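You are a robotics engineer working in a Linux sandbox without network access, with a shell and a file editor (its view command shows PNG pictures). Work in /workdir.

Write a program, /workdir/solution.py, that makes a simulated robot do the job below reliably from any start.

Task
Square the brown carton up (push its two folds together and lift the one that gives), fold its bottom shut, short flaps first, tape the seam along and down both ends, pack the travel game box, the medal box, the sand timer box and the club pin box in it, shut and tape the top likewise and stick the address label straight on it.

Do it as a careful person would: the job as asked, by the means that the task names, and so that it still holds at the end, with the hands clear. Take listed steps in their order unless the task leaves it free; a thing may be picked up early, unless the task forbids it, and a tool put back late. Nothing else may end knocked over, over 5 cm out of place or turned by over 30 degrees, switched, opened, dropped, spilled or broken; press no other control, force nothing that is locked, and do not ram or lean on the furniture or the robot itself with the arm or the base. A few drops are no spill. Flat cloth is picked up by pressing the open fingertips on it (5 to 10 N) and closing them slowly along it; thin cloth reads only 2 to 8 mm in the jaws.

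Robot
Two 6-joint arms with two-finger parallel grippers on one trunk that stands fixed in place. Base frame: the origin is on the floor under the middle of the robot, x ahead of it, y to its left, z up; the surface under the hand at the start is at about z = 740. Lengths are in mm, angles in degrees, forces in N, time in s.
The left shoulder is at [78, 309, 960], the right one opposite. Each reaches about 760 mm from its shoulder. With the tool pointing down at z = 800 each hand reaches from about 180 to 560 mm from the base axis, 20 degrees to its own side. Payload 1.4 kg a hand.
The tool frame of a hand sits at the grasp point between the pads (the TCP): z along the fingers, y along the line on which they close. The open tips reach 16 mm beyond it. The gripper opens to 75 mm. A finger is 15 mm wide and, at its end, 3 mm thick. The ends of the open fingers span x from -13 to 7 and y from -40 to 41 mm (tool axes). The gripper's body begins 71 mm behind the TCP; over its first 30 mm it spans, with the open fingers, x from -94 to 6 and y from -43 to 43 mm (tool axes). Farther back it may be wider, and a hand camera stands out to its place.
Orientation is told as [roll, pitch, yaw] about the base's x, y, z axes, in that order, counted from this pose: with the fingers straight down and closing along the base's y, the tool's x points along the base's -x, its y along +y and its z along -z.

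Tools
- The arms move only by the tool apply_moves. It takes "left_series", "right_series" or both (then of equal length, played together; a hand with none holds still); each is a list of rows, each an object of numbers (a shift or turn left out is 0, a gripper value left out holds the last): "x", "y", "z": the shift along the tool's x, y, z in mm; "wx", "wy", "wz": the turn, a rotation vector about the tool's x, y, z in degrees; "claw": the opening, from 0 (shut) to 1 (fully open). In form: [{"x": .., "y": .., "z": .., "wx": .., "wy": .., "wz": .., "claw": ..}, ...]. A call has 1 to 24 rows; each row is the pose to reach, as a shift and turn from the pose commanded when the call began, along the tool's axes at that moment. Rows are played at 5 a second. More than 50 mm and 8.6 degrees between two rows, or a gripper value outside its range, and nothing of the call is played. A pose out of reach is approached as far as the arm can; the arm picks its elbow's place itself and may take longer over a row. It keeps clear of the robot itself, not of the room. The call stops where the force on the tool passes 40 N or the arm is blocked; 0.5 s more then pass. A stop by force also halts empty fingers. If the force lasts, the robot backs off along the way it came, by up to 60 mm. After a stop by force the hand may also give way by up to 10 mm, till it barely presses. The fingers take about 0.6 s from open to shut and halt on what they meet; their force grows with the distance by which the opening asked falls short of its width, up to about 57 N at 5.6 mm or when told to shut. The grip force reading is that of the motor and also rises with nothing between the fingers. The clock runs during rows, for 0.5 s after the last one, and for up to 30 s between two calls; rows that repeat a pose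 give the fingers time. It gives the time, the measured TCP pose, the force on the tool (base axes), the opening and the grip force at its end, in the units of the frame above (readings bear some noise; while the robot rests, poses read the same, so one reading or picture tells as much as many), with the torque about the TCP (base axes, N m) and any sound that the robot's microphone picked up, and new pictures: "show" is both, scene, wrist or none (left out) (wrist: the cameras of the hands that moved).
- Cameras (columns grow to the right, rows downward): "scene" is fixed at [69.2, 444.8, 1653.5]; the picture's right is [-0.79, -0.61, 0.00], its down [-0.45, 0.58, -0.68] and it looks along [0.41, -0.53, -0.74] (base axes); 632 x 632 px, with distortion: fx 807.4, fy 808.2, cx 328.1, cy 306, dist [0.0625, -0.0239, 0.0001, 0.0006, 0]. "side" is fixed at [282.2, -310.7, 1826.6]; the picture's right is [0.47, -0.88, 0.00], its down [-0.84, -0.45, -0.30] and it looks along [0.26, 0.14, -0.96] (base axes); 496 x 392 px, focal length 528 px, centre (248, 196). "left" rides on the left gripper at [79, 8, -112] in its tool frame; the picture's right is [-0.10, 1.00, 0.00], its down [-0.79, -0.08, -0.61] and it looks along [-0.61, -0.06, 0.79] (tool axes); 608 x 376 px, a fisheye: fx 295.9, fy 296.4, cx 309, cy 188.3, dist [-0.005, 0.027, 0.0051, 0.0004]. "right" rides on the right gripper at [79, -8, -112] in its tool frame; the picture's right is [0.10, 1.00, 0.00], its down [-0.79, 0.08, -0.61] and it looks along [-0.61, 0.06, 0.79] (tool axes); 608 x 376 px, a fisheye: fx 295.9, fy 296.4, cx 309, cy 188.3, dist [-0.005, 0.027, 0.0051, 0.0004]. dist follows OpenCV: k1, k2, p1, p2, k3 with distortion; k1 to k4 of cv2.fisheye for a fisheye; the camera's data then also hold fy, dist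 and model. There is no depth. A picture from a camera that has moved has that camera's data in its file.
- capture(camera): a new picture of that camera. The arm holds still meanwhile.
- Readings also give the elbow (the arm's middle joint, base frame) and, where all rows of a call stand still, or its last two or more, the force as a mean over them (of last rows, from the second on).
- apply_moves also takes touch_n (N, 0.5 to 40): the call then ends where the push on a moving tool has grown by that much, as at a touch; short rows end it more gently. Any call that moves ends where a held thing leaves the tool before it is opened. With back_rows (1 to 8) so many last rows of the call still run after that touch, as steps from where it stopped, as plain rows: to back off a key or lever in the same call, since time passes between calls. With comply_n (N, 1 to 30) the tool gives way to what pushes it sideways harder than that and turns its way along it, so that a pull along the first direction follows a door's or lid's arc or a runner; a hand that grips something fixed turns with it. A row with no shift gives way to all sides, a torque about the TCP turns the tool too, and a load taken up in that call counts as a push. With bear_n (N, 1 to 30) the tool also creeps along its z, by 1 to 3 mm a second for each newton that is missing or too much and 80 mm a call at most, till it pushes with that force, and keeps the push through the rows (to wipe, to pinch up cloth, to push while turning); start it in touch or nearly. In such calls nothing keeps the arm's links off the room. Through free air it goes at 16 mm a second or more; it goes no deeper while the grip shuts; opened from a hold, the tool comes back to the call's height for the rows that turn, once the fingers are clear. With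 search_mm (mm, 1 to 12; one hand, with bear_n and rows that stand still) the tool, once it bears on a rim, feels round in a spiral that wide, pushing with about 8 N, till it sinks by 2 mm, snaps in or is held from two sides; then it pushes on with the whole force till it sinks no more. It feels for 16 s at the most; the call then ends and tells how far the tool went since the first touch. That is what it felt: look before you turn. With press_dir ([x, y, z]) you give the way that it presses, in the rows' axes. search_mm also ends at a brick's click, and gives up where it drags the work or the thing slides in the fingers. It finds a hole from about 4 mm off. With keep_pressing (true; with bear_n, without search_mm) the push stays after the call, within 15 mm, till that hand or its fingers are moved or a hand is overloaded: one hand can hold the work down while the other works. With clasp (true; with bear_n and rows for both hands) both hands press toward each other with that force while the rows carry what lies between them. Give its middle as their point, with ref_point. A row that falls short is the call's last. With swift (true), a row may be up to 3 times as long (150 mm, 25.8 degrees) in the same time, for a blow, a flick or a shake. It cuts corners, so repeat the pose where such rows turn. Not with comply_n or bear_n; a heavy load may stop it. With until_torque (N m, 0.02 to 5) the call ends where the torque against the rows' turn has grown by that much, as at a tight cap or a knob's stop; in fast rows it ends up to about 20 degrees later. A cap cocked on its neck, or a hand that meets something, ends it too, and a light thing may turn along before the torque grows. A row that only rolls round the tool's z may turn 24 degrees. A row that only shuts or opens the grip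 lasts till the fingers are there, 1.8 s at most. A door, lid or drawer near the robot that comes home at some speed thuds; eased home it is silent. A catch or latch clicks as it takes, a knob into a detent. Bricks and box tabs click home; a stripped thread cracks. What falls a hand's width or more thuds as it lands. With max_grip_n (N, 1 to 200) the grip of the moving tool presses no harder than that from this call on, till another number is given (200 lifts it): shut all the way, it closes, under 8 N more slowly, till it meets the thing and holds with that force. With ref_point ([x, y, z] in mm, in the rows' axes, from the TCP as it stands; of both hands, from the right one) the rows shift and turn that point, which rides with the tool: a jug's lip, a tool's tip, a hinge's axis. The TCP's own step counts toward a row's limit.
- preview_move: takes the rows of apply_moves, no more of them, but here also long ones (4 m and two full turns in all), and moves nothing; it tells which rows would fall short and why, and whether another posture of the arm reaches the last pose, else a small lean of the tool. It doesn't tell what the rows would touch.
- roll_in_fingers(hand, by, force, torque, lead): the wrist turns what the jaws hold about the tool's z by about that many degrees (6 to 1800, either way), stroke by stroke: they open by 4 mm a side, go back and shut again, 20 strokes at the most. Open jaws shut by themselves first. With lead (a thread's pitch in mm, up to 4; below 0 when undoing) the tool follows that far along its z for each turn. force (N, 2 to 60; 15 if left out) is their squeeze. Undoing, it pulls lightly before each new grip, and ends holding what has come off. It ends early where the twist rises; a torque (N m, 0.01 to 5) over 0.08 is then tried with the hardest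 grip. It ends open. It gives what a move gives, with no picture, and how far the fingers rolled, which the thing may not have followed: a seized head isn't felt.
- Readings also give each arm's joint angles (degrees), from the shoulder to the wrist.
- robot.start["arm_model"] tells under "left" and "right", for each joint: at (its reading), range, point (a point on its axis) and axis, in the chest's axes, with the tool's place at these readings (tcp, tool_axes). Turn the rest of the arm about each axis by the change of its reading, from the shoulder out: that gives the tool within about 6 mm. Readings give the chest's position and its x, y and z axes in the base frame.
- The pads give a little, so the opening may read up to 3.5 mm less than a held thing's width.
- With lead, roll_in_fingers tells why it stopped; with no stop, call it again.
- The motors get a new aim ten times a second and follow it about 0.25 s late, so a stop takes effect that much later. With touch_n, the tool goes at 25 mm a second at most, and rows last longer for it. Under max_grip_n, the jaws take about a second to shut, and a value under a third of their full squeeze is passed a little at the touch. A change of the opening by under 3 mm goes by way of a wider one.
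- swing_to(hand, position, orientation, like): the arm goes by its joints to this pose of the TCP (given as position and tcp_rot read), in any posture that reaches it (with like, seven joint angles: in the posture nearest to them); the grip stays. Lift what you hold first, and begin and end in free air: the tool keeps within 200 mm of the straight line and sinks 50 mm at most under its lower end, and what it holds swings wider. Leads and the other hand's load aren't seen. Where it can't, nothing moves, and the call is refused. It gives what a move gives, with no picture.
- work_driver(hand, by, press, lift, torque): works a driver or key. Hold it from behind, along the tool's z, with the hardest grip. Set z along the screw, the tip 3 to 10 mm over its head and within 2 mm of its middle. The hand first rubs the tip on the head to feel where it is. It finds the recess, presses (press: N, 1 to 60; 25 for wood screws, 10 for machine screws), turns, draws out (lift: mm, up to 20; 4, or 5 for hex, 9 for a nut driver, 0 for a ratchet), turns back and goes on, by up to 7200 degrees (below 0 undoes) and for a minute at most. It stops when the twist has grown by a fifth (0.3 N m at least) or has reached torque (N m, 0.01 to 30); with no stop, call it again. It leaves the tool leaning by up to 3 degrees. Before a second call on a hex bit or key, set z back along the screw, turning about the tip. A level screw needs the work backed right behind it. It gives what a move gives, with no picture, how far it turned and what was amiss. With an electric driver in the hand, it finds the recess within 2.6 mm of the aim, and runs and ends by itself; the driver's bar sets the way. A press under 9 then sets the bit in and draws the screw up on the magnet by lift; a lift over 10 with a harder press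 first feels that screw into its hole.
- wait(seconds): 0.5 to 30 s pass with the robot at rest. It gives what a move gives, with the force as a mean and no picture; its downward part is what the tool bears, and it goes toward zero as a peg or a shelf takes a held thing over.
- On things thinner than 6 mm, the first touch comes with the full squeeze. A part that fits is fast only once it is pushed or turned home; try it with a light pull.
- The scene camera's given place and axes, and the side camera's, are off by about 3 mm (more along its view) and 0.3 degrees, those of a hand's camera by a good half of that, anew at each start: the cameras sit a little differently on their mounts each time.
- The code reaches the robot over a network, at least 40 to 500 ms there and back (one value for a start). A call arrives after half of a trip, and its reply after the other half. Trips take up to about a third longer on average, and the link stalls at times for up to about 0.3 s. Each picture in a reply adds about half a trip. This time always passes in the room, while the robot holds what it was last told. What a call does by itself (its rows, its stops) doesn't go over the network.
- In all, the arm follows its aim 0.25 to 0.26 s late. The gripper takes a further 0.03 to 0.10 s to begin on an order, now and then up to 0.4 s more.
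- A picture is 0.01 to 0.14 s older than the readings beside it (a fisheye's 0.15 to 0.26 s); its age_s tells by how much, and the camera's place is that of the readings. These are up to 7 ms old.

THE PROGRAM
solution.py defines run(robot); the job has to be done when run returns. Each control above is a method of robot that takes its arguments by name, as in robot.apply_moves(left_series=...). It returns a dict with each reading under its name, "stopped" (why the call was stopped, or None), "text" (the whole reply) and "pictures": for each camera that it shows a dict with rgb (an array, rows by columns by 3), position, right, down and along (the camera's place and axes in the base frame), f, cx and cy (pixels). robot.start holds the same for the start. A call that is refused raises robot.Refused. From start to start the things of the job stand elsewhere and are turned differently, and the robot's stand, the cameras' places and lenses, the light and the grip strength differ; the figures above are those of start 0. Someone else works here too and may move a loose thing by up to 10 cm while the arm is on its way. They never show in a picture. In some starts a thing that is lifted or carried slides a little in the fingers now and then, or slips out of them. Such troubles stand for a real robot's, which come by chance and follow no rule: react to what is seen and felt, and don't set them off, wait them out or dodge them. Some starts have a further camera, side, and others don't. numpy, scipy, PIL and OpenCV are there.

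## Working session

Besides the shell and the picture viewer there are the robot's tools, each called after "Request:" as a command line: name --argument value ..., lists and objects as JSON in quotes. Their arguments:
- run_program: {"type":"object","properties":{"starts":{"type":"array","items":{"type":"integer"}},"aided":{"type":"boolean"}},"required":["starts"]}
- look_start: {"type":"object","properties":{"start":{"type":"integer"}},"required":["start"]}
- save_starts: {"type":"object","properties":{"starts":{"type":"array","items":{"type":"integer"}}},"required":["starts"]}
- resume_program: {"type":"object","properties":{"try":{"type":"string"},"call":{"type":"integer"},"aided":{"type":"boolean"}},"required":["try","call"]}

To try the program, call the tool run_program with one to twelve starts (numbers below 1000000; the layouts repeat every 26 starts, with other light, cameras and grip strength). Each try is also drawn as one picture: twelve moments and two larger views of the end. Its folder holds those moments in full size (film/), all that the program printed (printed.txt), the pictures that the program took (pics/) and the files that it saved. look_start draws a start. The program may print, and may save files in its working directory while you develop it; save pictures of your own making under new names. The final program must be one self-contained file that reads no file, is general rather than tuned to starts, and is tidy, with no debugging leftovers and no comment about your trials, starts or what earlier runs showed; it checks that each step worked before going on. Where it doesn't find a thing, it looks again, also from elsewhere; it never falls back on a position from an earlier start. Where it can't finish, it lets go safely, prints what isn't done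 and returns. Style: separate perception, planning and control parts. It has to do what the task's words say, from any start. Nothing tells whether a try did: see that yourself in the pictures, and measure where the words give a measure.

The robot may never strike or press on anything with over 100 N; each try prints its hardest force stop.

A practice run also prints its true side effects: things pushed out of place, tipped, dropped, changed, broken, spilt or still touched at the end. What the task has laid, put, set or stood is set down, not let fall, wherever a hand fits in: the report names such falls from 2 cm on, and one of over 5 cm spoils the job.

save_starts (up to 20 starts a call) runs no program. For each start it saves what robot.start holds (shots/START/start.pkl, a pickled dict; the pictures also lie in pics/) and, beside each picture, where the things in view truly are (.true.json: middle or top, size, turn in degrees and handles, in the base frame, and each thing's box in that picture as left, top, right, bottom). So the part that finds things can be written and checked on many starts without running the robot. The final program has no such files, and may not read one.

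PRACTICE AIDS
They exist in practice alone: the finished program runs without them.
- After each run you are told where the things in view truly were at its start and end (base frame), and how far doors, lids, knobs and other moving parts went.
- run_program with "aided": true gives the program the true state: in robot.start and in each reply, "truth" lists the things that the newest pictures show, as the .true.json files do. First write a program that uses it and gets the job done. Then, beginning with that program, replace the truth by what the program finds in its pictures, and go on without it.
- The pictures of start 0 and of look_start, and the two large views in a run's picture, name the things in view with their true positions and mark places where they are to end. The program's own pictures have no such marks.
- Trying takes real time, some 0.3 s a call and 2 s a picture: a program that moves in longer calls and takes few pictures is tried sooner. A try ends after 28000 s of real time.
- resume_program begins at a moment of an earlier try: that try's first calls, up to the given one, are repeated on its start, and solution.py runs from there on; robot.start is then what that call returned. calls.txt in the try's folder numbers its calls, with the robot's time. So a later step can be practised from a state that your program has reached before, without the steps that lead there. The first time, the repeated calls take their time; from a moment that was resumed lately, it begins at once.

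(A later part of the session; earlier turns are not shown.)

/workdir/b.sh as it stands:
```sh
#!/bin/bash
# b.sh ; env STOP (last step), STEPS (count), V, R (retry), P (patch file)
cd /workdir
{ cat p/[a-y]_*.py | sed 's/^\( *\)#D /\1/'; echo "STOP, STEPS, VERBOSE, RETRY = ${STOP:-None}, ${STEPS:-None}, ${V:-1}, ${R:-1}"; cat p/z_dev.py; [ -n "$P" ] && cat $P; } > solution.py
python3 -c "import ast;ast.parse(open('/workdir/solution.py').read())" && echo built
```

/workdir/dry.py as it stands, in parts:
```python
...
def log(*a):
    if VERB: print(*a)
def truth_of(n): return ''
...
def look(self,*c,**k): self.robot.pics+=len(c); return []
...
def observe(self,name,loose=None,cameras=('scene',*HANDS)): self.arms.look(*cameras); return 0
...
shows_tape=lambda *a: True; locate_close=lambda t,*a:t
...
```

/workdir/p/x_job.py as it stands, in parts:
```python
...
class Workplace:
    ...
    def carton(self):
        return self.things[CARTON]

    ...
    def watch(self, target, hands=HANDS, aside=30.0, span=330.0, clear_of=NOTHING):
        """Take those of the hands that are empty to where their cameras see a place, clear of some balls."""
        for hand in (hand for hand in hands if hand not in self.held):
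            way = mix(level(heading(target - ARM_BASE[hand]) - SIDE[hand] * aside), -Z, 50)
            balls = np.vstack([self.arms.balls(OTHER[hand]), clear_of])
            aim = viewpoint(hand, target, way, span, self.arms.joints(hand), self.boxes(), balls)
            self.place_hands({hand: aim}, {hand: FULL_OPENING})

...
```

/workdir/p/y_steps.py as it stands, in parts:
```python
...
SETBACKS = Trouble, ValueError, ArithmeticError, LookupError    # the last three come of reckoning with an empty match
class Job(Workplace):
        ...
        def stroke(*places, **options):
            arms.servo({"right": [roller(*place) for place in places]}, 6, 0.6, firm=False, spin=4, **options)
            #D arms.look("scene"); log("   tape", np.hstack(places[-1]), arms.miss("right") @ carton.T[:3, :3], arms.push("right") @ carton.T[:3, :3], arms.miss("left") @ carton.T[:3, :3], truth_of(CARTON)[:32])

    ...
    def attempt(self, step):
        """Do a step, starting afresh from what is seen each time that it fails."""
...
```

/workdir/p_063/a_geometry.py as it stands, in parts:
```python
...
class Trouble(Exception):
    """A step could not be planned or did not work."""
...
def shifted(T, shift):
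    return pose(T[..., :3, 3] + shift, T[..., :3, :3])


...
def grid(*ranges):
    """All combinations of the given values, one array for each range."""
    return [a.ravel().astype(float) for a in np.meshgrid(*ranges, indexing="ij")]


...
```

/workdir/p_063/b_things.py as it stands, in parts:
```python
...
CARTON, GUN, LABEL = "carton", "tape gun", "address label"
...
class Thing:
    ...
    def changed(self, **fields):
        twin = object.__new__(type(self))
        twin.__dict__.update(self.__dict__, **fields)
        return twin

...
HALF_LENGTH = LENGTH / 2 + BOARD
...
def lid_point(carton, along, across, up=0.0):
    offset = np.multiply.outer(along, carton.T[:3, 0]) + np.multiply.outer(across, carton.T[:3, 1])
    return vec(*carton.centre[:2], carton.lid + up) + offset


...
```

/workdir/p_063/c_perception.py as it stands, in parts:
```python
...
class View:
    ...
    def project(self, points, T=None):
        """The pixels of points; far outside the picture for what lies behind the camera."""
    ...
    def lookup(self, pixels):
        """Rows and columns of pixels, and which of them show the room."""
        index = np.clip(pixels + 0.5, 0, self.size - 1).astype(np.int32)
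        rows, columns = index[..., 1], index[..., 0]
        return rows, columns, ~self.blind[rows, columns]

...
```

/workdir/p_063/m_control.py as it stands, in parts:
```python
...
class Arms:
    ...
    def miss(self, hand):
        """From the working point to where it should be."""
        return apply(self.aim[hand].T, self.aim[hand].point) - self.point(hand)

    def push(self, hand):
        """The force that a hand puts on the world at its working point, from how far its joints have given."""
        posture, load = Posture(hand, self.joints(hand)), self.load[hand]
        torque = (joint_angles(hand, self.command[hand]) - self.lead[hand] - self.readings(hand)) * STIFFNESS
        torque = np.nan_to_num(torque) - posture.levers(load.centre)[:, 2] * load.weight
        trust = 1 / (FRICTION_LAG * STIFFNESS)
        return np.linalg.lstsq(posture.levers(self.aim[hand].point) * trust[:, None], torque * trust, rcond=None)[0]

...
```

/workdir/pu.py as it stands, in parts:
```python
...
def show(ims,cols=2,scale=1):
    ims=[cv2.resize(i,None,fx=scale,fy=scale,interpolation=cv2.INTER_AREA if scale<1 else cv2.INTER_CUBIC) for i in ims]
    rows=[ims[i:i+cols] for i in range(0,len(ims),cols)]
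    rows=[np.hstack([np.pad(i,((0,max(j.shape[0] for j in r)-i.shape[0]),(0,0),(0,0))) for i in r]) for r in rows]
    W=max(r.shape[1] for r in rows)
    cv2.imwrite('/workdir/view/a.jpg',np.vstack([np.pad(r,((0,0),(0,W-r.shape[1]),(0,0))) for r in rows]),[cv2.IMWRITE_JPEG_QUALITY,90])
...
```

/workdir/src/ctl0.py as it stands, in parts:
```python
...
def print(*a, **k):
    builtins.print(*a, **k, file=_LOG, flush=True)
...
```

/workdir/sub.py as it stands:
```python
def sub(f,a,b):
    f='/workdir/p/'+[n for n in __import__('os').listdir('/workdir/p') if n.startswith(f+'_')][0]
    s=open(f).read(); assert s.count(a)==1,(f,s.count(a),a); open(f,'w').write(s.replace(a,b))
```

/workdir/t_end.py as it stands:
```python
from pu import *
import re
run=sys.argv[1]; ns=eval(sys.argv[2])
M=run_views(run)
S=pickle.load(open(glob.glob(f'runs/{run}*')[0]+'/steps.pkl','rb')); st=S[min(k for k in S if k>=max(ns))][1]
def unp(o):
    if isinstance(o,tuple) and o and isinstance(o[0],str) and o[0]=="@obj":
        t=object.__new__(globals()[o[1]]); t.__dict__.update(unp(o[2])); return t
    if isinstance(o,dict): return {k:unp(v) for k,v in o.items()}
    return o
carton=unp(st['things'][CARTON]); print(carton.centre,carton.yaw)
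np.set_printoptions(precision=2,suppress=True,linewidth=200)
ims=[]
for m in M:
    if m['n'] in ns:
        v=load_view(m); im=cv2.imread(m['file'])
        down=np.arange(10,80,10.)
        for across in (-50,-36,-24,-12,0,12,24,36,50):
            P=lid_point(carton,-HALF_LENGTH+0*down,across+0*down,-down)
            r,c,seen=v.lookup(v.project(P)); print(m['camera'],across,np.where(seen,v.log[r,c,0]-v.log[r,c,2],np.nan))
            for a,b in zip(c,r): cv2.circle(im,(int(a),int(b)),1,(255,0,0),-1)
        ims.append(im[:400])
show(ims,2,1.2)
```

```bash
cd /workdir; sed -i 's/P=lid_point(carton,-HALF_LENGTH+0\*down,across+0\*down,-down)/P=lid_point(carton,-HALF_LENGTH,across)-np.outer(down,Z)/' t_end.py; OMP_NUM_THREADS=1 timeout 100 python3 t_end.py 064_start108 '[483,484]'; tail -12 runs/064_start108/log.txt | cut -c1-200
```

```text
[ 431.6 -239.3  865.5] -40.83856230785522
scene -50 [0.54  nan  nan  nan  nan  nan  nan]
scene -36 [nan nan nan nan nan nan nan]
scene -24 [nan nan nan nan nan nan nan]
scene -12 [nan nan nan nan nan nan nan]
scene 0 [nan nan nan nan nan nan nan]
scene 12 [nan nan nan nan nan nan nan]
scene 24 [nan nan nan nan nan nan nan]
scene 36 [nan nan nan nan nan nan nan]
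scene 50 [nan nan nan nan nan nan nan]
left -50 [0.67 0.69 0.68 0.7  0.71 0.71 0.72]
left -36 [0.67 0.69 0.7  0.7  0.71 0.72 0.72]
left -24 [1.05 0.96 1.05 1.01 0.98 0.93 0.73]
left -12 [1.29 1.3  1.33 1.31 1.31 1.15 0.71]
left 0 [1.33 1.35 1.34 1.35 1.34 1.06 0.71]
left 12 [1.38 1.38 1.37 1.36 1.39 1.09 0.72]
left 24 [1.3  1.33 1.28 1.34 1.25 0.86 0.73]
left 36 [0.71 0.72 0.72 0.73 0.73 0.74 0.72]
left 50 [0.71 0.73 0.72 0.72 0.73 0.73 0.72]
[468]    tape [105.5 -30.   52.   -4.9  -1. ] [-2.5 -2.2  3.2] [ 2.8 -2.   0.7] [ 0.6 -1.1  6.6] [ 412.  -231.5  866. ] -45.0 fbf
[469] TEXT ['heard: rip']
[470]    tape [103.5 -45.   52.   -4.9  -1. ] [-1.9 -1.5  4.1] [ 2.3 -2.9  1. ] [ 0.3 -1.1  6.5] [ 413. -232.  866.] -44.0 fbf90 
[472]    tape [102.  -62.   52.   -4.9  -1. ] [-0.5 -1.2  2.1] [ 2.5 -2.5  1.2] [ 0.3 -1.1  6.5] [ 413. -232.  866.] -44.0 fbf90 
[474]    tape [102.  -62.   45.   -4.9   0. ] [-11.5   4.9  -4.9] [ 2.  -2.1  2.2] [-0.9 -1.8  6.4] [ 422.5 -239.5  866. ] -41.0 fbf
[475] TEXT ['heard: snap']
[476]    tape [102.  -62.   40.   -4.9   0. ] [-10.3   1.8  -3.5] [ 4.4  0.3 -0.3] [-0.9 -1.8  6.4] [ 422.5 -239.5  866. ] -41.0 fbf
[479] travel right miss [ -6.9   6.9 -13.7] 3.6
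[482]    locate 1.3 [ 431.1 -238.4  865.5] -40.9 support 0.91/86 tint 1.00 {'skew': 88}
[482]    truth [ 422.5 -239.5  866. ] -41.0 fbf90 ftf1 kbf90 kw93 lbf98 ltf0 lw87 rw87
[482]    learnt [ 431.6 -239.3  865.5] -40.8 0.92 []
[484]    done, cpu 6 wall 1300 {'apply_moves': [71, 282.1], 'capture': [45, 81.0]}
```

View /workdir/view/a.jpg

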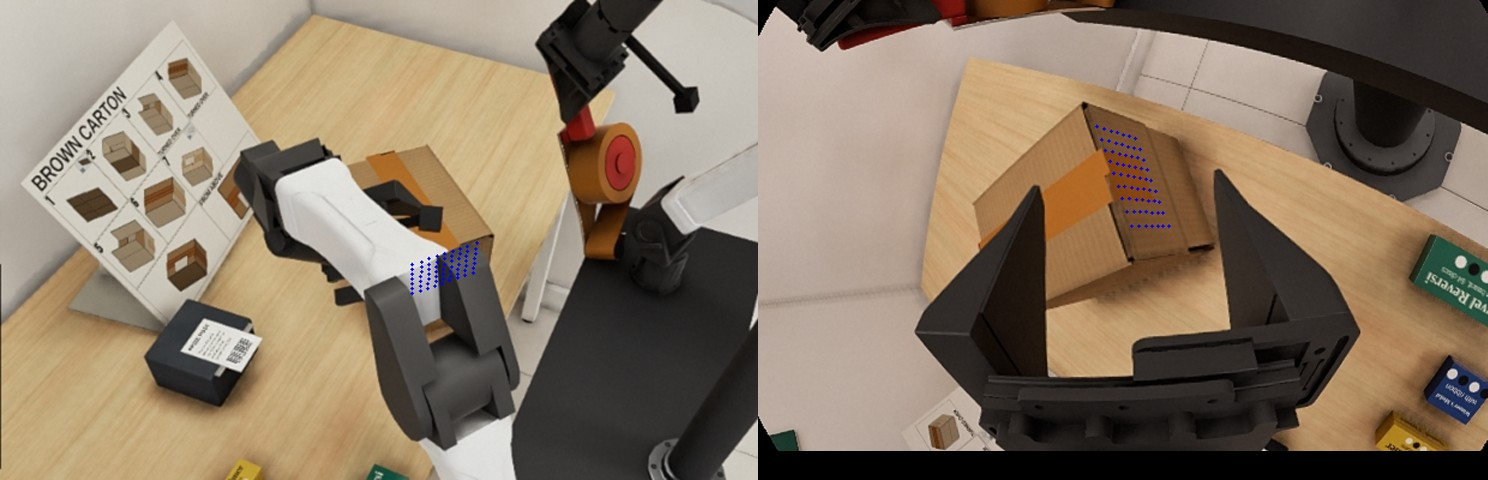

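```bash
cd /workdir; python3 - <<'EOF'
from sub import sub
sub('y','''        end, lean = 126, 50                                  # the roller's place at the far end, as it is felt
        stroke((end, -15, 52), (end, -15, 52, (-wall, 0)))
        for down in (-15, -30, -45, -62):
            whole = arms.sounds.count("snap") == cuts
            end = np.clip(end + 0.8 * arms.miss("right") @ carton.T[:3, 0], 98, 130)
            stroke((end, down, 52, (-wall, -1)))
        while arms.sounds.rfind("snap") < arms.sounds.rfind("rip"):
            lean -= 5
            if lean < 10:
                raise Trouble("the tape does not cut")
            stroke((end + max(0, 37 - lean) * 0.35, -62, lean, (-wall, 0)))
''','''        end, lean = 126, 50
        stroke((end, -15, 52), (end, -15, 52, (-wall, 0)))
        for down in (-15, -30, -45, -62):
            end = felt(end)
            stroke((end, down, 52, (-wall, -1)))
            whole &= down < -30 or arms.sounds.count("snap") == cuts
        while arms.sounds.rfind("snap") < arms.sounds.rfind("rip"):
            end, lean = felt(end), lean - 5
            if lean < 10:
                raise Trouble("the tape does not cut")
            stroke((end + max(0, 37 - lean) * 0.35, -62, lean, (-wall, 0)))
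''')
sub('y','''        cuts = arms.sounds.count("snap")
''','''        whole, cuts = "rip" in arms.sounds, arms.sounds.count("snap")
''')
sub('y','''        beside = [(20, 12, 0),''','''        def felt(along):
            """The roller's next place at the far end, whose wall may slide away under the push."""
            along = max(86, along + 0.8 * min(0, arms.miss("right") @ carton.T[:3, 0] + 4))
            self.doubts[CARTON] = [carton.changed(T=shifted(carton.T, (126 - along) * carton.T[:3, 0]))]
            return along

        beside = [(20, 12, 0),''')
sub('y','''        self.watch(lid_point(carton, -HALF_LENGTH, 0), ["left"], aside=5, span=330)
        self.observe(CARTON, cameras=("scene", "left"))
        if not whole or not shows_tape(self.carton, arms.look("scene", "left")):
            raise Trouble("the tape does not hold the lid from end to end")
''','''        self.watch(lid_point(carton, 0, 0), ["left"], aside=45, span=380)
        self.observe(CARTON, cameras=("scene", "left"))
        if not whole or tape_share(self.carton, arms.look("scene", "left"), range(-90, 91, 20), [0]) <= 0.5:
            raise Trouble("the tape does not hold the lid from end to end")
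        self.watch(lid_point(self.carton, -HALF_LENGTH, 0), ["left"], aside=5)
        if tape_share(self.carton, arms.look("left"), [-HALF_LENGTH], (24, 28, 32)) < 0.3:
            raise Trouble("the tape does not go down the far end")
''')
sub('y','''            #D arms.look("scene"); log("   tape", np.hstack(places[-1]), arms.miss("right") @ carton.T[:3, :3], arms.push("right") @ carton.T[:3, :3], arms.miss("left") @ carton.T[:3, :3], truth_of(CARTON)[:32])
''','''            #D log("   tape", np.hstack(places[-1]), arms.miss("right") @ carton.T[:3, :3], arms.push("right") @ carton.T[:3, :3], arms.miss("left") @ carton.T[:3, :3])
''')
sub('c','''def shows_tape(carton, views):
    """Whether most of what shows of the seam has a deeper colour, on both sides, than the board farther out."""
    def depth(view, across):
        rows, columns, seen = view.lookup(view.project(lid_point(carton, along, side * across)))
        return np.where(seen, view.log[rows, columns, 0] - view.log[rows, columns, 2], np.nan)

    along, side = grid(range(-90, 91, 20), (-1, 1))
    gain = np.fmax.reduce([depth(view, 12) - depth(view, 50) for view in views])
    return np.sum(gain > 0.28) > np.sum(gain <= 0.28)
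''','''def tape_share(carton, views, alongs, downs):
    """How much of what shows of the tape's way has a deeper colour than the board farther out; half if nothing shows."""
    def depth(view, across):
        rows, columns, seen = view.lookup(view.project(lid_point(carton, along, side * across) - np.outer(down, Z)))
        return np.where(seen, view.log[rows, columns, 0] - view.log[rows, columns, 2], np.nan)

    along, down, side = grid(alongs, downs, (-1, 1))
    gain = np.fmax.reduce([depth(view, 12) - depth(view, 50) for view in views])
    #D log("   tape gain", np.round(100 * gain))
    return (np.sum(gain > 0.28) + 0.5) / (np.sum(np.isfinite(gain)) + 1)
''')
sub('y','''            except SETBACKS:
                #D log("TROUBLE"''','''            except SETBACKS as trouble:
                print(f"    starting afresh: {trouble}")
                #D log("TROUBLE"''')
sub('y','''        try:
            job.attempt(step)
''','''        print(f"{job.arms.reading['time']:4.0f} s: {name}")
        try:
            job.attempt(step)
''')
EOF
grep -n "shows_tape" -r p dry.py; cat D.sh; grep -n "sounds\|heard" dry.py | head; head -20 p/a_geometry.py; cat runs/064_start108/pics/528_left.json | head -c 600; echo; tail -3 runs/064_start108/calls.txt
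```

```text
dry.py:21:shows_tape=lambda *a: True; locate_close=lambda t,*a:t
#!/bin/bash
# D.sh 'list': dry runs on two cores
cd /workdir; export OMP_NUM_THREADS=1
timeout 560 python3 dry.py "list(${1:-range(26)})[0::2]" > d0.txt 2>&1 &
timeout 560 python3 dry.py "list(${1:-range(26)})[1::2]" > d1.txt 2>&1; wait
sort -n d0.txt d1.txt | sed 's/  */ /g; s/<lambda>>//; s/cheapest>//g; s/Trouble//; s/(405,-205, -52)//' | cut -c1-${W:-260}
8:    def __init__(s): s.start=pickle.load(open('/workdir/shots/19/start.pkl','rb')); s.state={**s.start,'stopped':None,'text':'heard rip snap'}; s.n=0; s.t=0; s.pics=0
"""Set up a flat carton, tape its bottom, pack four boxes, tape its top and label it.

Lengths are in mm, angles in degrees, forces in N. Poses are 4 x 4 matrices in the base frame.
The file has five parts: models, perception, planning, control and the job itself.
"""
import contextlib
import itertools
import math
import re
from collections import namedtuple

import cv2
import numpy as np
from scipy.linalg import block_diag
from scipy.spatial.distance import cdist
from scipy.spatial.transform import Rotation


class Trouble(Exception):
    """A step could not be planned or did not work."""
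{"position": [294.5, 18.7, 1148.4], "right": [-0.3565, 0.7507, -0.5562], "down": [0.8976, 0.4405, 0.0192], "along": [0.2593, -0.4923, -0.8309], "f": 295.9, "cx": 309.0, "cy": 188.3, "fy": 296.4, "dist": [-0.005, 0.027, 0.0051, 0.0004], "model": "fisheye", "age_s": 0.246}
482 735.1 s capture
483 735.6 s capture
484 735.9 s capture
```

```bash
cd /workdir; sed -i 's/shows_tape=lambda \*a: True/tape_share=lambda *a: 1/' dry.py; (PERT=2 W=200 ./D.sh > D.out 2>&1 &); R=0 STEPS=1 ./b.sh
```

```text
built
```

Request:
resume_program --try "063_start108" --call 368 --aided true

```text
start 108: the program ran to its end; ended at 736 s after 96 calls; force stops 0; side effects: prize gun is still touched; picture: runs/065_start108/film.png
truly, at the start (base frame, mm): brown carton middle [421.0, -206.0, 742.0], turned -9.0 degrees; travel game box middle [501.0, 105.0, 757.0], turned -81.0 degrees; brown carton inside top [414.0, -250.0, 818.0], turned -9.0 degrees; medal box middle [407.0, 8.0, 753.0], turned -93.0 degrees; sand timer box middle [375.0, 100.0, 757.0], turned -91.0 degrees; club pin box middle [328.0, -12.0, 752.0], turned -16.0 degrees; address label middle [589.0, 47.0, 815.0], turned -87.0 degrees; brown carton left bottom flap middle [373.0, -284.0, 748.0], turned to 0.0 degrees (shut 90.0, open 0.0); brown carton front bottom flap middle [407.0, -293.0, 742.0], turned to 0.0 degrees (shut 90.0, open 0.0); brown carton left wall middle [387.0, -200.0, 748.0], turned to 2.0 degrees (shut 90.0, open 0.0); brown carton left top flap middle [400.0, -116.0, 748.0], turned to 0.0 degrees (shut 90.0, open 0.0); brown carton back bottom flap middle [555.0, -317.0, 751.0], turned to 0.0 degrees (shut 90.0, open 0.0); brown carton front top flap middle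 [436.0, -118.0, 742.0], turned to 0.0 degrees (shut 90.0, open 0.0); brown carton back wall middle [569.0, -230.0, 751.0], turned to 178.0 degrees (shut 90.0, open 0.0); brown carton back top flap middle [584.0, -142.0, 751.0], turned to 0.0 degrees (shut 90.0, open 0.0); brown carton right top flap middle [618.0, -152.0, 744.0], turned to -0.0 degrees (shut 90.0, open 0.0)
truly, at the end (base frame, mm): brown carton middle [353.0, -277.0, 866.0], turned -45.0 degrees; travel game box middle [292.0, 165.0, 757.0], turned -90.0 degrees; brown carton inside top [407.0, -223.0, 911.0], turned -45.0 degrees; medal box middle [390.0, 221.0, 753.0], turned -90.0 degrees; sand timer box middle [469.0, 219.0, 757.0], turned -90.0 degrees; club pin box middle [316.0, 300.0, 752.0], turned -30.0 degrees; address label middle [589.0, 47.0, 815.0], turned -87.0 degrees; red tape gun middle [210.0, -362.0, 991.0], turned 163.0 degrees; brown carton left bottom flap middle [357.0, -173.0, 908.0], turned to 98.0 degrees (shut 90.0, open 0.0); brown carton left wall middle [331.0, -145.0, 866.0], turned to 87.4 degrees (shut 90.0, open 0.0); brown carton back bottom flap middle [439.0, -200.0, 917.0], turned to 90.5 degrees (shut 90.0, open 0.0); brown carton front bottom flap middle [380.0, -250.0, 917.0], turned to 90.4 degrees (shut 90.0, open 0.0); brown carton back wall middle [467.0, -174.0, 866.0], turned to 92.6 degrees (shut 90.0, open 0.0); brown carton left top flap middle [331.0, -145.0, 782.0], turned to 0.2 degrees (shut 90.0, open 0.0); brown carton right bottom flap middle [463.0, -277.0, 908.0], turned to 97.9 degrees (shut 90.0, open 0.0); brown carton front top flap middle [353.0, -276.0, 778.0], turned to 0.6 degrees (shut 90.0, open 0.0)
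truly, parts that move: brown carton left bottom flap turns from 90 (shut) to 0 (open) degrees: 0 at the start, 0 to 98.1 on the way, 98 at the end; brown carton front bottom flap turns from 90 (shut) to 0 (open) degrees: 0 at the start, 0 to 90.5 on the way, 90.4 at the end; brown carton left wall turns from 90 (shut) to 0 (open) degrees: 2 at the start, 2 to 87.4 on the way, 87.4 at the end; brown carton left top flap turns from 90 (shut) to 0 (open) degrees: 0 at the start, 0 to 0.2 on the way, 0.2 at the end; brown carton back bottom flap turns from 90 (shut) to 0 (open) degrees: 0 at the start, 0 to 90.5 on the way, 90.5 at the end; brown carton front top flap turns from 90 (shut) to 0 (open) degrees: 0 at the start, 0 to 0.9 on the way, 0.6 at the end; brown carton back wall turns from 90 (shut) to 0 (open) degrees: 178 at the start, 92.6 to 178 on the way, 92.6 at the end; brown carton back top flap turns from 90 (shut) to 0 (open) degrees: 0 at the start, 0 to 0.9 on the way, 0.1 at the end
all done 464 735.6
```

```bash
cd /workdir; grep -E "  tape |heard|TROUBLE|FAILED|hold|truth|learnt" runs/065_start108/log.txt | tail -28 | cut -c1-170; awk '{ if ($0 ~ /FAIL/) print; else n++ } END {print n, "ok"}' D.out; python3 - <<'EOF'
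from pu import *
import glob
F=sorted(glob.glob('runs/065_start108/pics/*.png'))
show([cv2.imread(f)[:400] for f in F[-2:]],2,1)
EOF
```

```text
[433]    tape [-20.   12.6   0.    1.   -6. ] [ 2.1 -2.  -0.4] [-0.7  0.  -6.2] [-0.2 -0.3  1.7]
[434] TEXT ['heard: rip']
[434]    tape [20.  12.8  0.   1.  -6. ] [-0.4  0.7 -0.4] [-0.8  0.6 -7.4] [-0.2 -0.3  1.7]
[437] TEXT ['heard: rip']
[437]    tape [60.  12.8  0.   1.  -6. ] [ 4.5  1.7 -0.3] [-0.6  0.7 -7.4] [-1.9  2.   0.6]
[440] TEXT ['heard: rip']
[440]    tape [80.  12.8  0.   1.  -6. ] [ 1.4  0.7 -0.1] [-0.6  1.  -8. ] [0.6 0.2 6.5]
[441] TEXT ['heard: rip']
[441]    tape [100.   12.8   0.    1.   -6. ] [-0.6 -0.2 -0.3] [-0.7  0.8 -7.5] [0.6 0.2 6.5]
[442]    tape [101  18   0] [-6.3 -1.6  0.1] [ 0.   0.6 -1. ] [0.6 0.2 6.5]
[443]    truth [] seen (array([ 380.9, -185. , 1078. ]), array([-0. , -0. , -0.5,  1. ]), array([ 0.3, -0.4,  0. ]))
[445]    tape [104  18  52] [-5.3 -0.4  3.1] [-2.  -2.   1.5] [0.6 0.2 6.5]
[446]    truth [] seen (array([ 292.2,  -83. , 1061.1]), array([ 0.6,  1.2, -0.2,  1. ]), array([ 0.2, -0.3, -0.3]))
[447]    tape [132 -15  52] [ 0.1 -0.6  2.2] [-1.  -1.3  0.9] [0.6 0.2 6.5]
[448] TEXT ['heard: rip']
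[448]    tape [126.  -15.   52.   -4.9   0. ] [-6.7 -0.8 -4.7] [ 1.4 -4.8  1.3] [0.3 0.2 6.3]
[449]    tape [123.8 -15.   52.   -4.9  -1. ] [-5.7 -0.5  1.9] [-0.3 -6.3  2.4] [0.3 0.2 6.3]
[450]    tape [122.4 -30.   52.   -4.9  -1. ] [-3.8 -0.   2. ] [ 1.  -4.8  1.7] [0.6 0.2 6.9]
[451] TEXT ['heard: rip']
[451]    tape [122.4 -45.   52.   -4.9  -1. ] [-3.1  0.8  2.2] [ 2.  -3.1  1.3] [0.6 0.2 6.9]
[452]    tape [122.4 -62.   52.   -4.9  -1. ] [-3.5  1.2  0.7] [ 2.8 -1.9  0.8] [0.6 0.2 6.9]
[453]    tape [122.4 -62.   45.   -4.9   0. ] [-4.5  1.2 -2.4] [ 4.  -0.6  0.9] [0.6 0.2 6.9]
[454] TEXT ['heard: snap']
[454]    tape [122.  -62.   40.   -4.9   0. ] [-11.4   3.4  -3.7] [ 4.4  0.3 -0.5] [-2.9 -2.1  6.8]
[460]    truth [ 410.  -225.5  866. ] -45.0 fbf90 ftf1 kbf90 kw93 lbf98 ltf0 lw87 rbf98
[460]    learnt [ 418.8 -224.3  865.5] -45.0 0.95 []
[462]    tape gain [59. nan 60. 30. 60. 35. 59. 40. 60. 45. 60. 50. 59. 51. 59. 55. 60. 56. 64. nan]
[464]    tape gain [74. 73. 76. 70. 76. 71.]
26 ok
```

View /workdir/view/a.jpg

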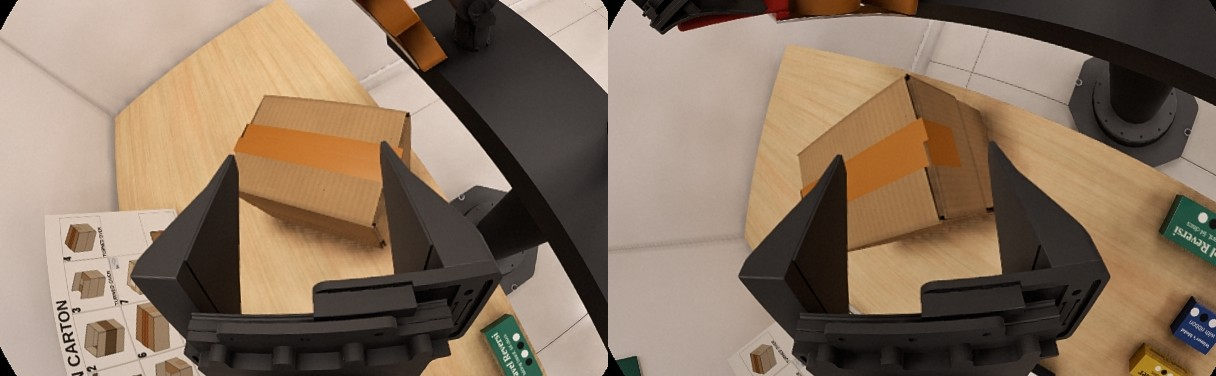

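```bash
cd /workdir; sed -i '/#D/s/arms.look("scene"); //; /#D/s/ arms.look("scene");//' p/y_steps.py; grep -n '#D.*look' p/*.py; rm -rf p_066; cp -r p p_066; R=14 ./b.sh
```

```text
built
```

Request:
run_program --starts '[200,201,202,203]'

```text
start 200: the program ran to its end; ended at 1498 s after 975 calls; force stops 0; side effects: none; picture: runs/066_start200/film.png
truly, at the start (base frame, mm): brown carton middle [509.0, -246.0, 742.0], turned -73.0 degrees; travel game box middle [467.0, -25.0, 757.0], turned -80.0 degrees; brown carton inside top [467.0, -259.0, 818.0], turned -73.0 degrees; medal box middle [383.0, -106.0, 753.0], turned -8.0 degrees; sand timer box middle [366.0, 21.0, 757.0], turned 56.0 degrees; club pin box middle [426.0, 141.0, 752.0], turned -32.0 degrees; address label middle [556.0, 9.0, 815.0], turned -77.0 degrees; brown carton left bottom flap middle [418.0, -237.0, 748.0], turned to 0.0 degrees (shut 90.0, open 0.0); brown carton front bottom flap middle [424.0, -272.0, 742.0], turned to 0.0 degrees (shut 90.0, open 0.0); brown carton left wall middle [499.0, -213.0, 748.0], turned to 2.0 degrees (shut 90.0, open 0.0); label feeder middle [590.0, 18.0, 777.0], turned -77.0 degrees; brown carton back bottom flap middle [468.0, -416.0, 751.0], turned to 0.0 degrees (shut 90.0, open 0.0); brown carton left top flap middle [580.0, -188.0, 748.0], turned to 0.0 degrees (shut 90.0, open 0.0); brown carton front top flap middle [594.0, -221.0, 742.0], turned to 0.0 degrees (shut 90.0, open 0.0); brown carton right bottom flap middle [482.0, -448.0, 744.0], turned to -0.0 degrees (shut 90.0, open 0.0); brown carton back wall middle [553.0, -390.0, 751.0], turned to 178.0 degrees (shut 90.0, open 0.0)
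truly, at the end (base frame, mm): brown carton middle [462.0, -172.0, 792.0], turned -50.0 degrees; travel game box middle [431.0, -206.0, 764.0], turned 130.0 degrees; medal box middle [441.0, -193.0, 794.0], turned 134.0 degrees; sand timer box middle [378.0, -241.0, 763.0], turned -48.0 degrees; club pin box middle [396.0, -242.0, 791.0], turned 130.0 degrees; address label middle [370.0, -245.0, 845.0], turned -142.0 degrees; brown carton back top flap middle [378.0, -251.0, 843.0], turned to 90.1 degrees (shut 90.0, open 0.0); brown carton back wall middle [349.0, -275.0, 792.0], turned to 92.6 degrees (shut 90.0, open 0.0); brown carton left top flap middle [359.0, -166.0, 835.0], turned to 96.3 degrees (shut 90.0, open 0.0); brown carton right top flap middle [452.0, -281.0, 836.0], turned to 94.5 degrees (shut 90.0, open 0.0); brown carton front top flap middle [433.0, -196.0, 843.0], turned to 90.4 degrees (shut 90.0, open 0.0); brown carton left wall middle [334.0, -138.0, 792.0], turned to 87.4 degrees (shut 90.0, open 0.0); brown carton back bottom flap middle [378.0, -251.0, 742.0], turned to 90.0 degrees (shut 90.0, open 0.0); brown carton right wall middle [478.0, -309.0, 792.0], turned to 87.4 degrees (shut 90.0, open 0.0); brown carton left bottom flap middle [359.0, -166.0, 745.0], turned to 89.7 degrees (shut 90.0, open 0.0); brown carton right bottom flap middle [452.0, -281.0, 745.0], turned to 89.7 degrees (shut 90.0, open 0.0)
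truly, parts that move: brown carton left bottom flap turns from 90 (shut) to 0 (open) degrees: 0 at the start, 0 to 163.4 on the way, 89.7 at the end; brown carton front bottom flap turns from 90 (shut) to 0 (open) degrees: 0 at the start, -0.3 to 90.5 on the way, 90 at the end; brown carton left wall turns from 90 (shut) to 0 (open) degrees: 2 at the start, 2 to 135 on the way, 87.4 at the end; brown carton back bottom flap turns from 90 (shut) to 0 (open) degrees: 0 at the start, -1.5 to 90.5 on the way, 90 at the end; brown carton left top flap turns from 90 (shut) to 0 (open) degrees: 0 at the start, 0 to 161.7 on the way, 96.3 at the end; brown carton front top flap turns from 90 (shut) to 0 (open) degrees: 0 at the start, -0.9 to 90.5 on the way, 90.4 at the end; brown carton right bottom flap turns from 90 (shut) to 0 (open) degrees: -0 at the start, -0 to 163.9 on the way, 89.7 at the end; brown carton back wall turns from 90 (shut) to 0 (open) degrees: 178 at the start, 45 to 178 on the way, 92.6 at the end
all done 975 1497.9

start 201: the program ran to its end; ended at 1354 s after 723 calls; force stops 0; side effects: none; picture: runs/066_start201/film.png
truly, at the start (base frame, mm): brown carton middle [385.0, -185.0, 742.0], turned -90.0 degrees; travel game box middle [277.0, 9.0, 757.0], turned -129.0 degrees; brown carton inside top [340.0, -185.0, 818.0], turned -90.0 degrees; medal box middle [562.0, -93.0, 753.0], turned -63.0 degrees; sand timer box middle [274.0, 145.0, 757.0], turned 165.0 degrees; club pin box middle [452.0, 147.0, 752.0], turned -104.0 degrees; address label middle [526.0, 70.0, 815.0], turned -90.0 degrees; brown carton front bottom flap middle [296.0, -185.0, 742.0], turned to 0.0 degrees (shut 90.0, open 0.0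); brown carton left bottom flap middle [300.0, -150.0, 748.0], turned to 0.0 degrees (shut 90.0, open 0.0); brown carton back bottom flap middle [296.0, -335.0, 751.0], turned to 0.0 degrees (shut 90.0, open 0.0); brown carton left wall middle [385.0, -150.0, 748.0], turned to 2.0 degrees (shut 90.0, open 0.0); brown carton back wall middle [385.0, -335.0, 751.0], turned to 178.0 degrees (shut 90.0, open 0.0); brown carton front top flap middle [474.0, -185.0, 742.0], turned to 0.0 degrees (shut 90.0, open 0.0); brown carton left top flap middle [470.0, -150.0, 748.0], turned to 0.0 degrees (shut 90.0, open 0.0); brown carton back top flap middle [474.0, -335.0, 751.0], turned to 0.0 degrees (shut 90.0, open 0.0); red tape gun middle [414.0, -586.0, 769.0], turned 10.0 degrees
truly, at the end (base frame, mm): brown carton middle [463.0, -170.0, 792.0], turned -48.0 degrees; travel game box middle [428.0, -207.0, 764.0], turned 132.0 degrees; medal box middle [429.0, -206.0, 794.0], turned 131.0 degrees; sand timer box middle [274.0, 145.0, 757.0], turned 165.0 degrees; club pin box middle [503.0, 196.0, 752.0], turned -90.0 degrees; address label middle [526.0, 70.0, 815.0], turned -90.0 degrees; brown carton left wall middle [333.0, -142.0, 793.0], turned to 87.5 degrees (shut 90.0, open 0.0); brown carton left top flap middle [333.0, -142.0, 878.0], turned to -0.0 degrees (shut 90.0, open 0.0); label feeder middle [561.0, 70.0, 777.0], turned -90.0 degrees; brown carton front top flap middle [463.0, -170.0, 881.0], turned to 0.0 degrees (shut 90.0, open 0.0); brown carton front bottom flap middle [435.0, -196.0, 742.0], turned to 90.2 degrees (shut 90.0, open 0.0); brown carton back bottom flap middle [382.0, -253.0, 742.0], turned to 89.9 degrees (shut 90.0, open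 0.0); brown carton back wall middle [354.0, -278.0, 793.0], turned to 92.5 degrees (shut 90.0, open 0.0); brown carton back top flap middle [354.0, -279.0, 882.0], turned to -0.7 degrees (shut 90.0, open 0.0)
truly, parts that move: brown carton front bottom flap turns from 90 (shut) to 0 (open) degrees: 0 at the start, -0.9 to 90.4 on the way, 90.2 at the end; brown carton left bottom flap turns from 90 (shut) to 0 (open) degrees: 0 at the start, 0 to 162.5 on the way, 89.9 at the end; brown carton back bottom flap turns from 90 (shut) to 0 (open) degrees: 0 at the start, -0.1 to 90.6 on the way, 89.9 at the end; brown carton left wall turns from 90 (shut) to 0 (open) degrees: 2 at the start, 2 to 135 on the way, 87.5 at the end; brown carton back wall turns from 90 (shut) to 0 (open) degrees: 178 at the start, 45 to 178 on the way, 92.5 at the end; brown carton front top flap turns from 90 (shut) to 0 (open) degrees: 0 at the start, -0.5 to 1.9 on the way, 0 at the end; brown carton left top flap turns from 90 (shut) to 0 (open) degrees: 0 at the start, 0 to 0 on the way, -0 at the end; brown carton back top flap turns from 90 (shut) to 0 (open) degrees: 0 at the start, -0.9 to 4.7 on the way, -0.7 at the end
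    starting afresh: the medal box has moved
    starting afresh: the fingers do not get round the sand timer box
    starting afresh: the fingers do not get round the sand timer box
    starting afresh: the fingers do not get round the sand timer box
    starting afresh: the fingers do not get round the sand timer box
    starting afresh: the fingers do not get round the sand timer box
    starting afresh: the fingers do not get round the sand timer box
    starting afresh: the fingers do not get round the sand timer box
    starting afresh: the fingers do not get round the sand timer box
FAILED pack the sand timer box

start 202: the program ran to its end; ended at 1405 s after 949 calls; force stops 0; side effects: none; picture: runs/066_start202/film.png
truly, at the start (base frame, mm): travel game box middle [509.0, 54.0, 757.0], turned -117.0 degrees; brown carton inside top [444.0, -161.0, 818.0], turned -98.0 degrees; medal box middle [363.0, 6.0, 753.0], turned -92.0 degrees; sand timer box middle [468.0, 196.0, 757.0], turned 33.0 degrees; club pin box middle [365.0, 96.0, 752.0], turned 31.0 degrees; address label middle [630.0, 114.0, 815.0], turned -93.0 degrees; brown carton left bottom flap middle [409.0, -121.0, 748.0], turned to 0.0 degrees (shut 90.0, open 0.0); brown carton front bottom flap middle [400.0, -155.0, 742.0], turned to 0.0 degrees (shut 90.0, open 0.0); brown carton back bottom flap middle [379.0, -303.0, 751.0], turned to 0.0 degrees (shut 90.0, open 0.0); brown carton left wall middle [493.0, -133.0, 748.0], turned to 2.0 degrees (shut 90.0, open 0.0); brown carton right bottom flap middle [378.0, -339.0, 744.0], turned to -0.0 degrees (shut 90.0, open 0.0); brown carton back wall middle [467.0, -316.0, 751.0], turned to 178.0 degrees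 (shut 90.0, open 0.0); brown carton left top flap middle [577.0, -145.0, 748.0], turned to 0.0 degrees (shut 90.0, open 0.0); label feeder middle [665.0, 112.0, 777.0], turned -93.0 degrees; brown carton right wall middle [462.0, -351.0, 744.0], turned to 2.0 degrees (shut 90.0, open 0.0); brown carton front top flap middle [576.0, -180.0, 742.0], turned to 0.0 degrees (shut 90.0, open 0.0)
truly, at the end (base frame, mm): brown carton middle [467.0, -168.0, 792.0], turned -49.0 degrees; travel game box middle [433.0, -200.0, 764.0], turned 130.0 degrees; brown carton inside top [409.0, -218.0, 748.0], turned -49.0 degrees; medal box middle [444.0, -192.0, 794.0], turned 131.0 degrees; sand timer box middle [384.0, -239.0, 764.0], turned -49.0 degrees; club pin box middle [393.0, -242.0, 793.0], turned -50.0 degrees; address label middle [386.0, -248.0, 845.0], turned -138.0 degrees; brown carton back top flap middle [384.0, -248.0, 843.0], turned to 90.2 degrees (shut 90.0, open 0.0); brown carton back wall middle [355.0, -273.0, 792.0], turned to 92.6 degrees (shut 90.0, open 0.0); brown carton left top flap middle [364.0, -164.0, 837.0], turned to 93.4 degrees (shut 90.0, open 0.0); brown carton right top flap middle [458.0, -277.0, 836.0], turned to 95.3 degrees (shut 90.0, open 0.0); brown carton front top flap middle [438.0, -193.0, 843.0], turned to 90.3 degrees (shut 90.0, open 0.0); brown carton left wall middle [338.0, -136.0, 792.0], turned to 87.4 degrees (shut 90.0, open 0.0); brown carton right wall middle [484.0, -305.0, 792.0], turned to 87.4 degrees (shut 90.0, open 0.0); brown carton left bottom flap middle [364.0, -164.0, 745.0], turned to 89.7 degrees (shut 90.0, open 0.0); brown carton right bottom flap middle [458.0, -277.0, 745.0], turned to 89.7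 degrees (shut 90.0, open 0.0)
truly, parts that move: brown carton left bottom flap turns from 90 (shut) to 0 (open) degrees: 0 at the start, 0 to 163.6 on the way, 89.7 at the end; brown carton front bottom flap turns from 90 (shut) to 0 (open) degrees: 0 at the start, -1.4 to 90.5 on the way, 90 at the end; brown carton back bottom flap turns from 90 (shut) to 0 (open) degrees: 0 at the start, -0.5 to 90.4 on the way, 90 at the end; brown carton left wall turns from 90 (shut) to 0 (open) degrees: 2 at the start, 2 to 135 on the way, 87.4 at the end; brown carton right bottom flap turns from 90 (shut) to 0 (open) degrees: -0 at the start, -0 to 163.3 on the way, 89.7 at the end; brown carton back wall turns from 90 (shut) to 0 (open) degrees: 178 at the start, 45 to 178 on the way, 92.6 at the end; brown carton left top flap turns from 90 (shut) to 0 (open) degrees: 0 at the start, 0 to 161 on the way, 93.4 at the end; brown carton right wall turns from 90 (shut) to 0 (open) degrees: 2 at the start, 2 to 135 on the way, 87.4 at the end
all done 949 1404.5

start 203: the program ran to its end; ended at 1649 s after 1034 calls; force stops 0; side effects: none; picture: runs/066_start203/film.png
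truly, at the start (base frame, mm): brown carton middle [413.0, -236.0, 742.0], turned -83.0 degrees; travel game box middle [451.0, 80.0, 757.0], turned -75.0 degrees; brown carton inside top [369.0, -241.0, 818.0], turned -83.0 degrees; medal box middle [383.0, -56.0, 753.0], turned -71.0 degrees; sand timer box middle [330.0, 70.0, 757.0], turned -37.0 degrees; club pin box middle [302.0, -48.0, 752.0], turned -82.0 degrees; address label middle [565.0, -61.0, 815.0], turned -112.0 degrees; brown carton left bottom flap middle [325.0, -211.0, 748.0], turned to 0.0 degrees (shut 90.0, open 0.0); brown carton front bottom flap middle [325.0, -247.0, 742.0], turned to 0.0 degrees (shut 90.0, open 0.0); brown carton left wall middle [409.0, -202.0, 748.0], turned to 2.0 degrees (shut 90.0, open 0.0); brown carton back bottom flap middle [342.0, -395.0, 751.0], turned to 0.0 degrees (shut 90.0, open 0.0); brown carton back wall middle [430.0, -385.0, 751.0], turned to 178.0 degrees (shut 90.0, open 0.0); brown carton right bottom flap middle [350.0, -430.0, 744.0], turned to -0.0 degrees (shut 90.0, open 0.0); brown carton left top flap middle [494.0, -192.0, 748.0], turned to 0.0 degrees (shut 90.0, open 0.0); brown carton right wall middle [434.0, -420.0, 744.0], turned to 2.0 degrees (shut 90.0, open 0.0); brown carton front top flap middle [501.0, -226.0, 742.0], turned to 0.0 degrees (shut 90.0, open 0.0)
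truly, at the end (base frame, mm): brown carton middle [450.0, -184.0, 792.0], turned -49.0 degrees; travel game box middle [421.0, -220.0, 764.0], turned 132.0 degrees; brown carton inside top [393.0, -234.0, 748.0], turned -49.0 degrees; medal box middle [427.0, -207.0, 794.0], turned 136.0 degrees; sand timer box middle [371.0, -259.0, 764.0], turned 133.0 degrees; club pin box middle [370.0, -254.0, 793.0], turned 131.0 degrees; address label middle [369.0, -255.0, 845.0], turned -139.0 degrees; brown carton back top flap middle [366.0, -263.0, 843.0], turned to 90.0 degrees (shut 90.0, open 0.0); brown carton back wall middle [338.0, -288.0, 792.0], turned to 91.8 degrees (shut 90.0, open 0.0); brown carton left top flap middle [346.0, -180.0, 835.0], turned to 96.8 degrees (shut 90.0, open 0.0); brown carton right top flap middle [442.0, -292.0, 839.0], turned to 89.9 degrees (shut 90.0, open 0.0); brown carton front top flap middle [422.0, -209.0, 843.0], turned to 90.2 degrees (shut 90.0, open 0.0); brown carton left wall middle [320.0, -152.0, 792.0], turned to 88.2 degrees (shut 90.0, open 0.0); brown carton back bottom flap middle [366.0, -263.0, 742.0], turned to 90.0 degrees (shut 90.0, open 0.0); brown carton right wall middle [467.0, -320.0, 792.0], turned to 88.2 degrees (shut 90.0, open 0.0); brown carton left bottom flap middle [346.0, -180.0, 745.0], turned to 89.7 degrees (shut 90.0, open 0.0)
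truly, parts that move: brown carton left bottom flap turns from 90 (shut) to 0 (open) degrees: 0 at the start, 0 to 161.8 on the way, 89.7 at the end; brown carton front bottom flap turns from 90 (shut) to 0 (open) degrees: 0 at the start, -1.4 to 90.5 on the way, 90 at the end; brown carton left wall turns from 90 (shut) to 0 (open) degrees: 2 at the start, 2 to 135 on the way, 88.2 at the end; brown carton back bottom flap turns from 90 (shut) to 0 (open) degrees: 0 at the start, -0.2 to 90.5 on the way, 90 at the end; brown carton back wall turns from 90 (shut) to 0 (open) degrees: 178 at the start, 45 to 178 on the way, 91.8 at the end; brown carton right bottom flap turns from 90 (shut) to 0 (open) degrees: -0 at the start, -0 to 162.8 on the way, 89.7 at the end; brown carton left top flap turns from 90 (shut) to 0 (open) degrees: 0 at the start, 0 to 161.5 on the way, 96.8 at the end; brown carton right wall turns from 90 (shut) to 0 (open) degrees: 2 at the start, 2 to 135 on the way, 88.2 at the end
    starting afresh: the travel game box is not where it was
all done 1034 1648.9
```

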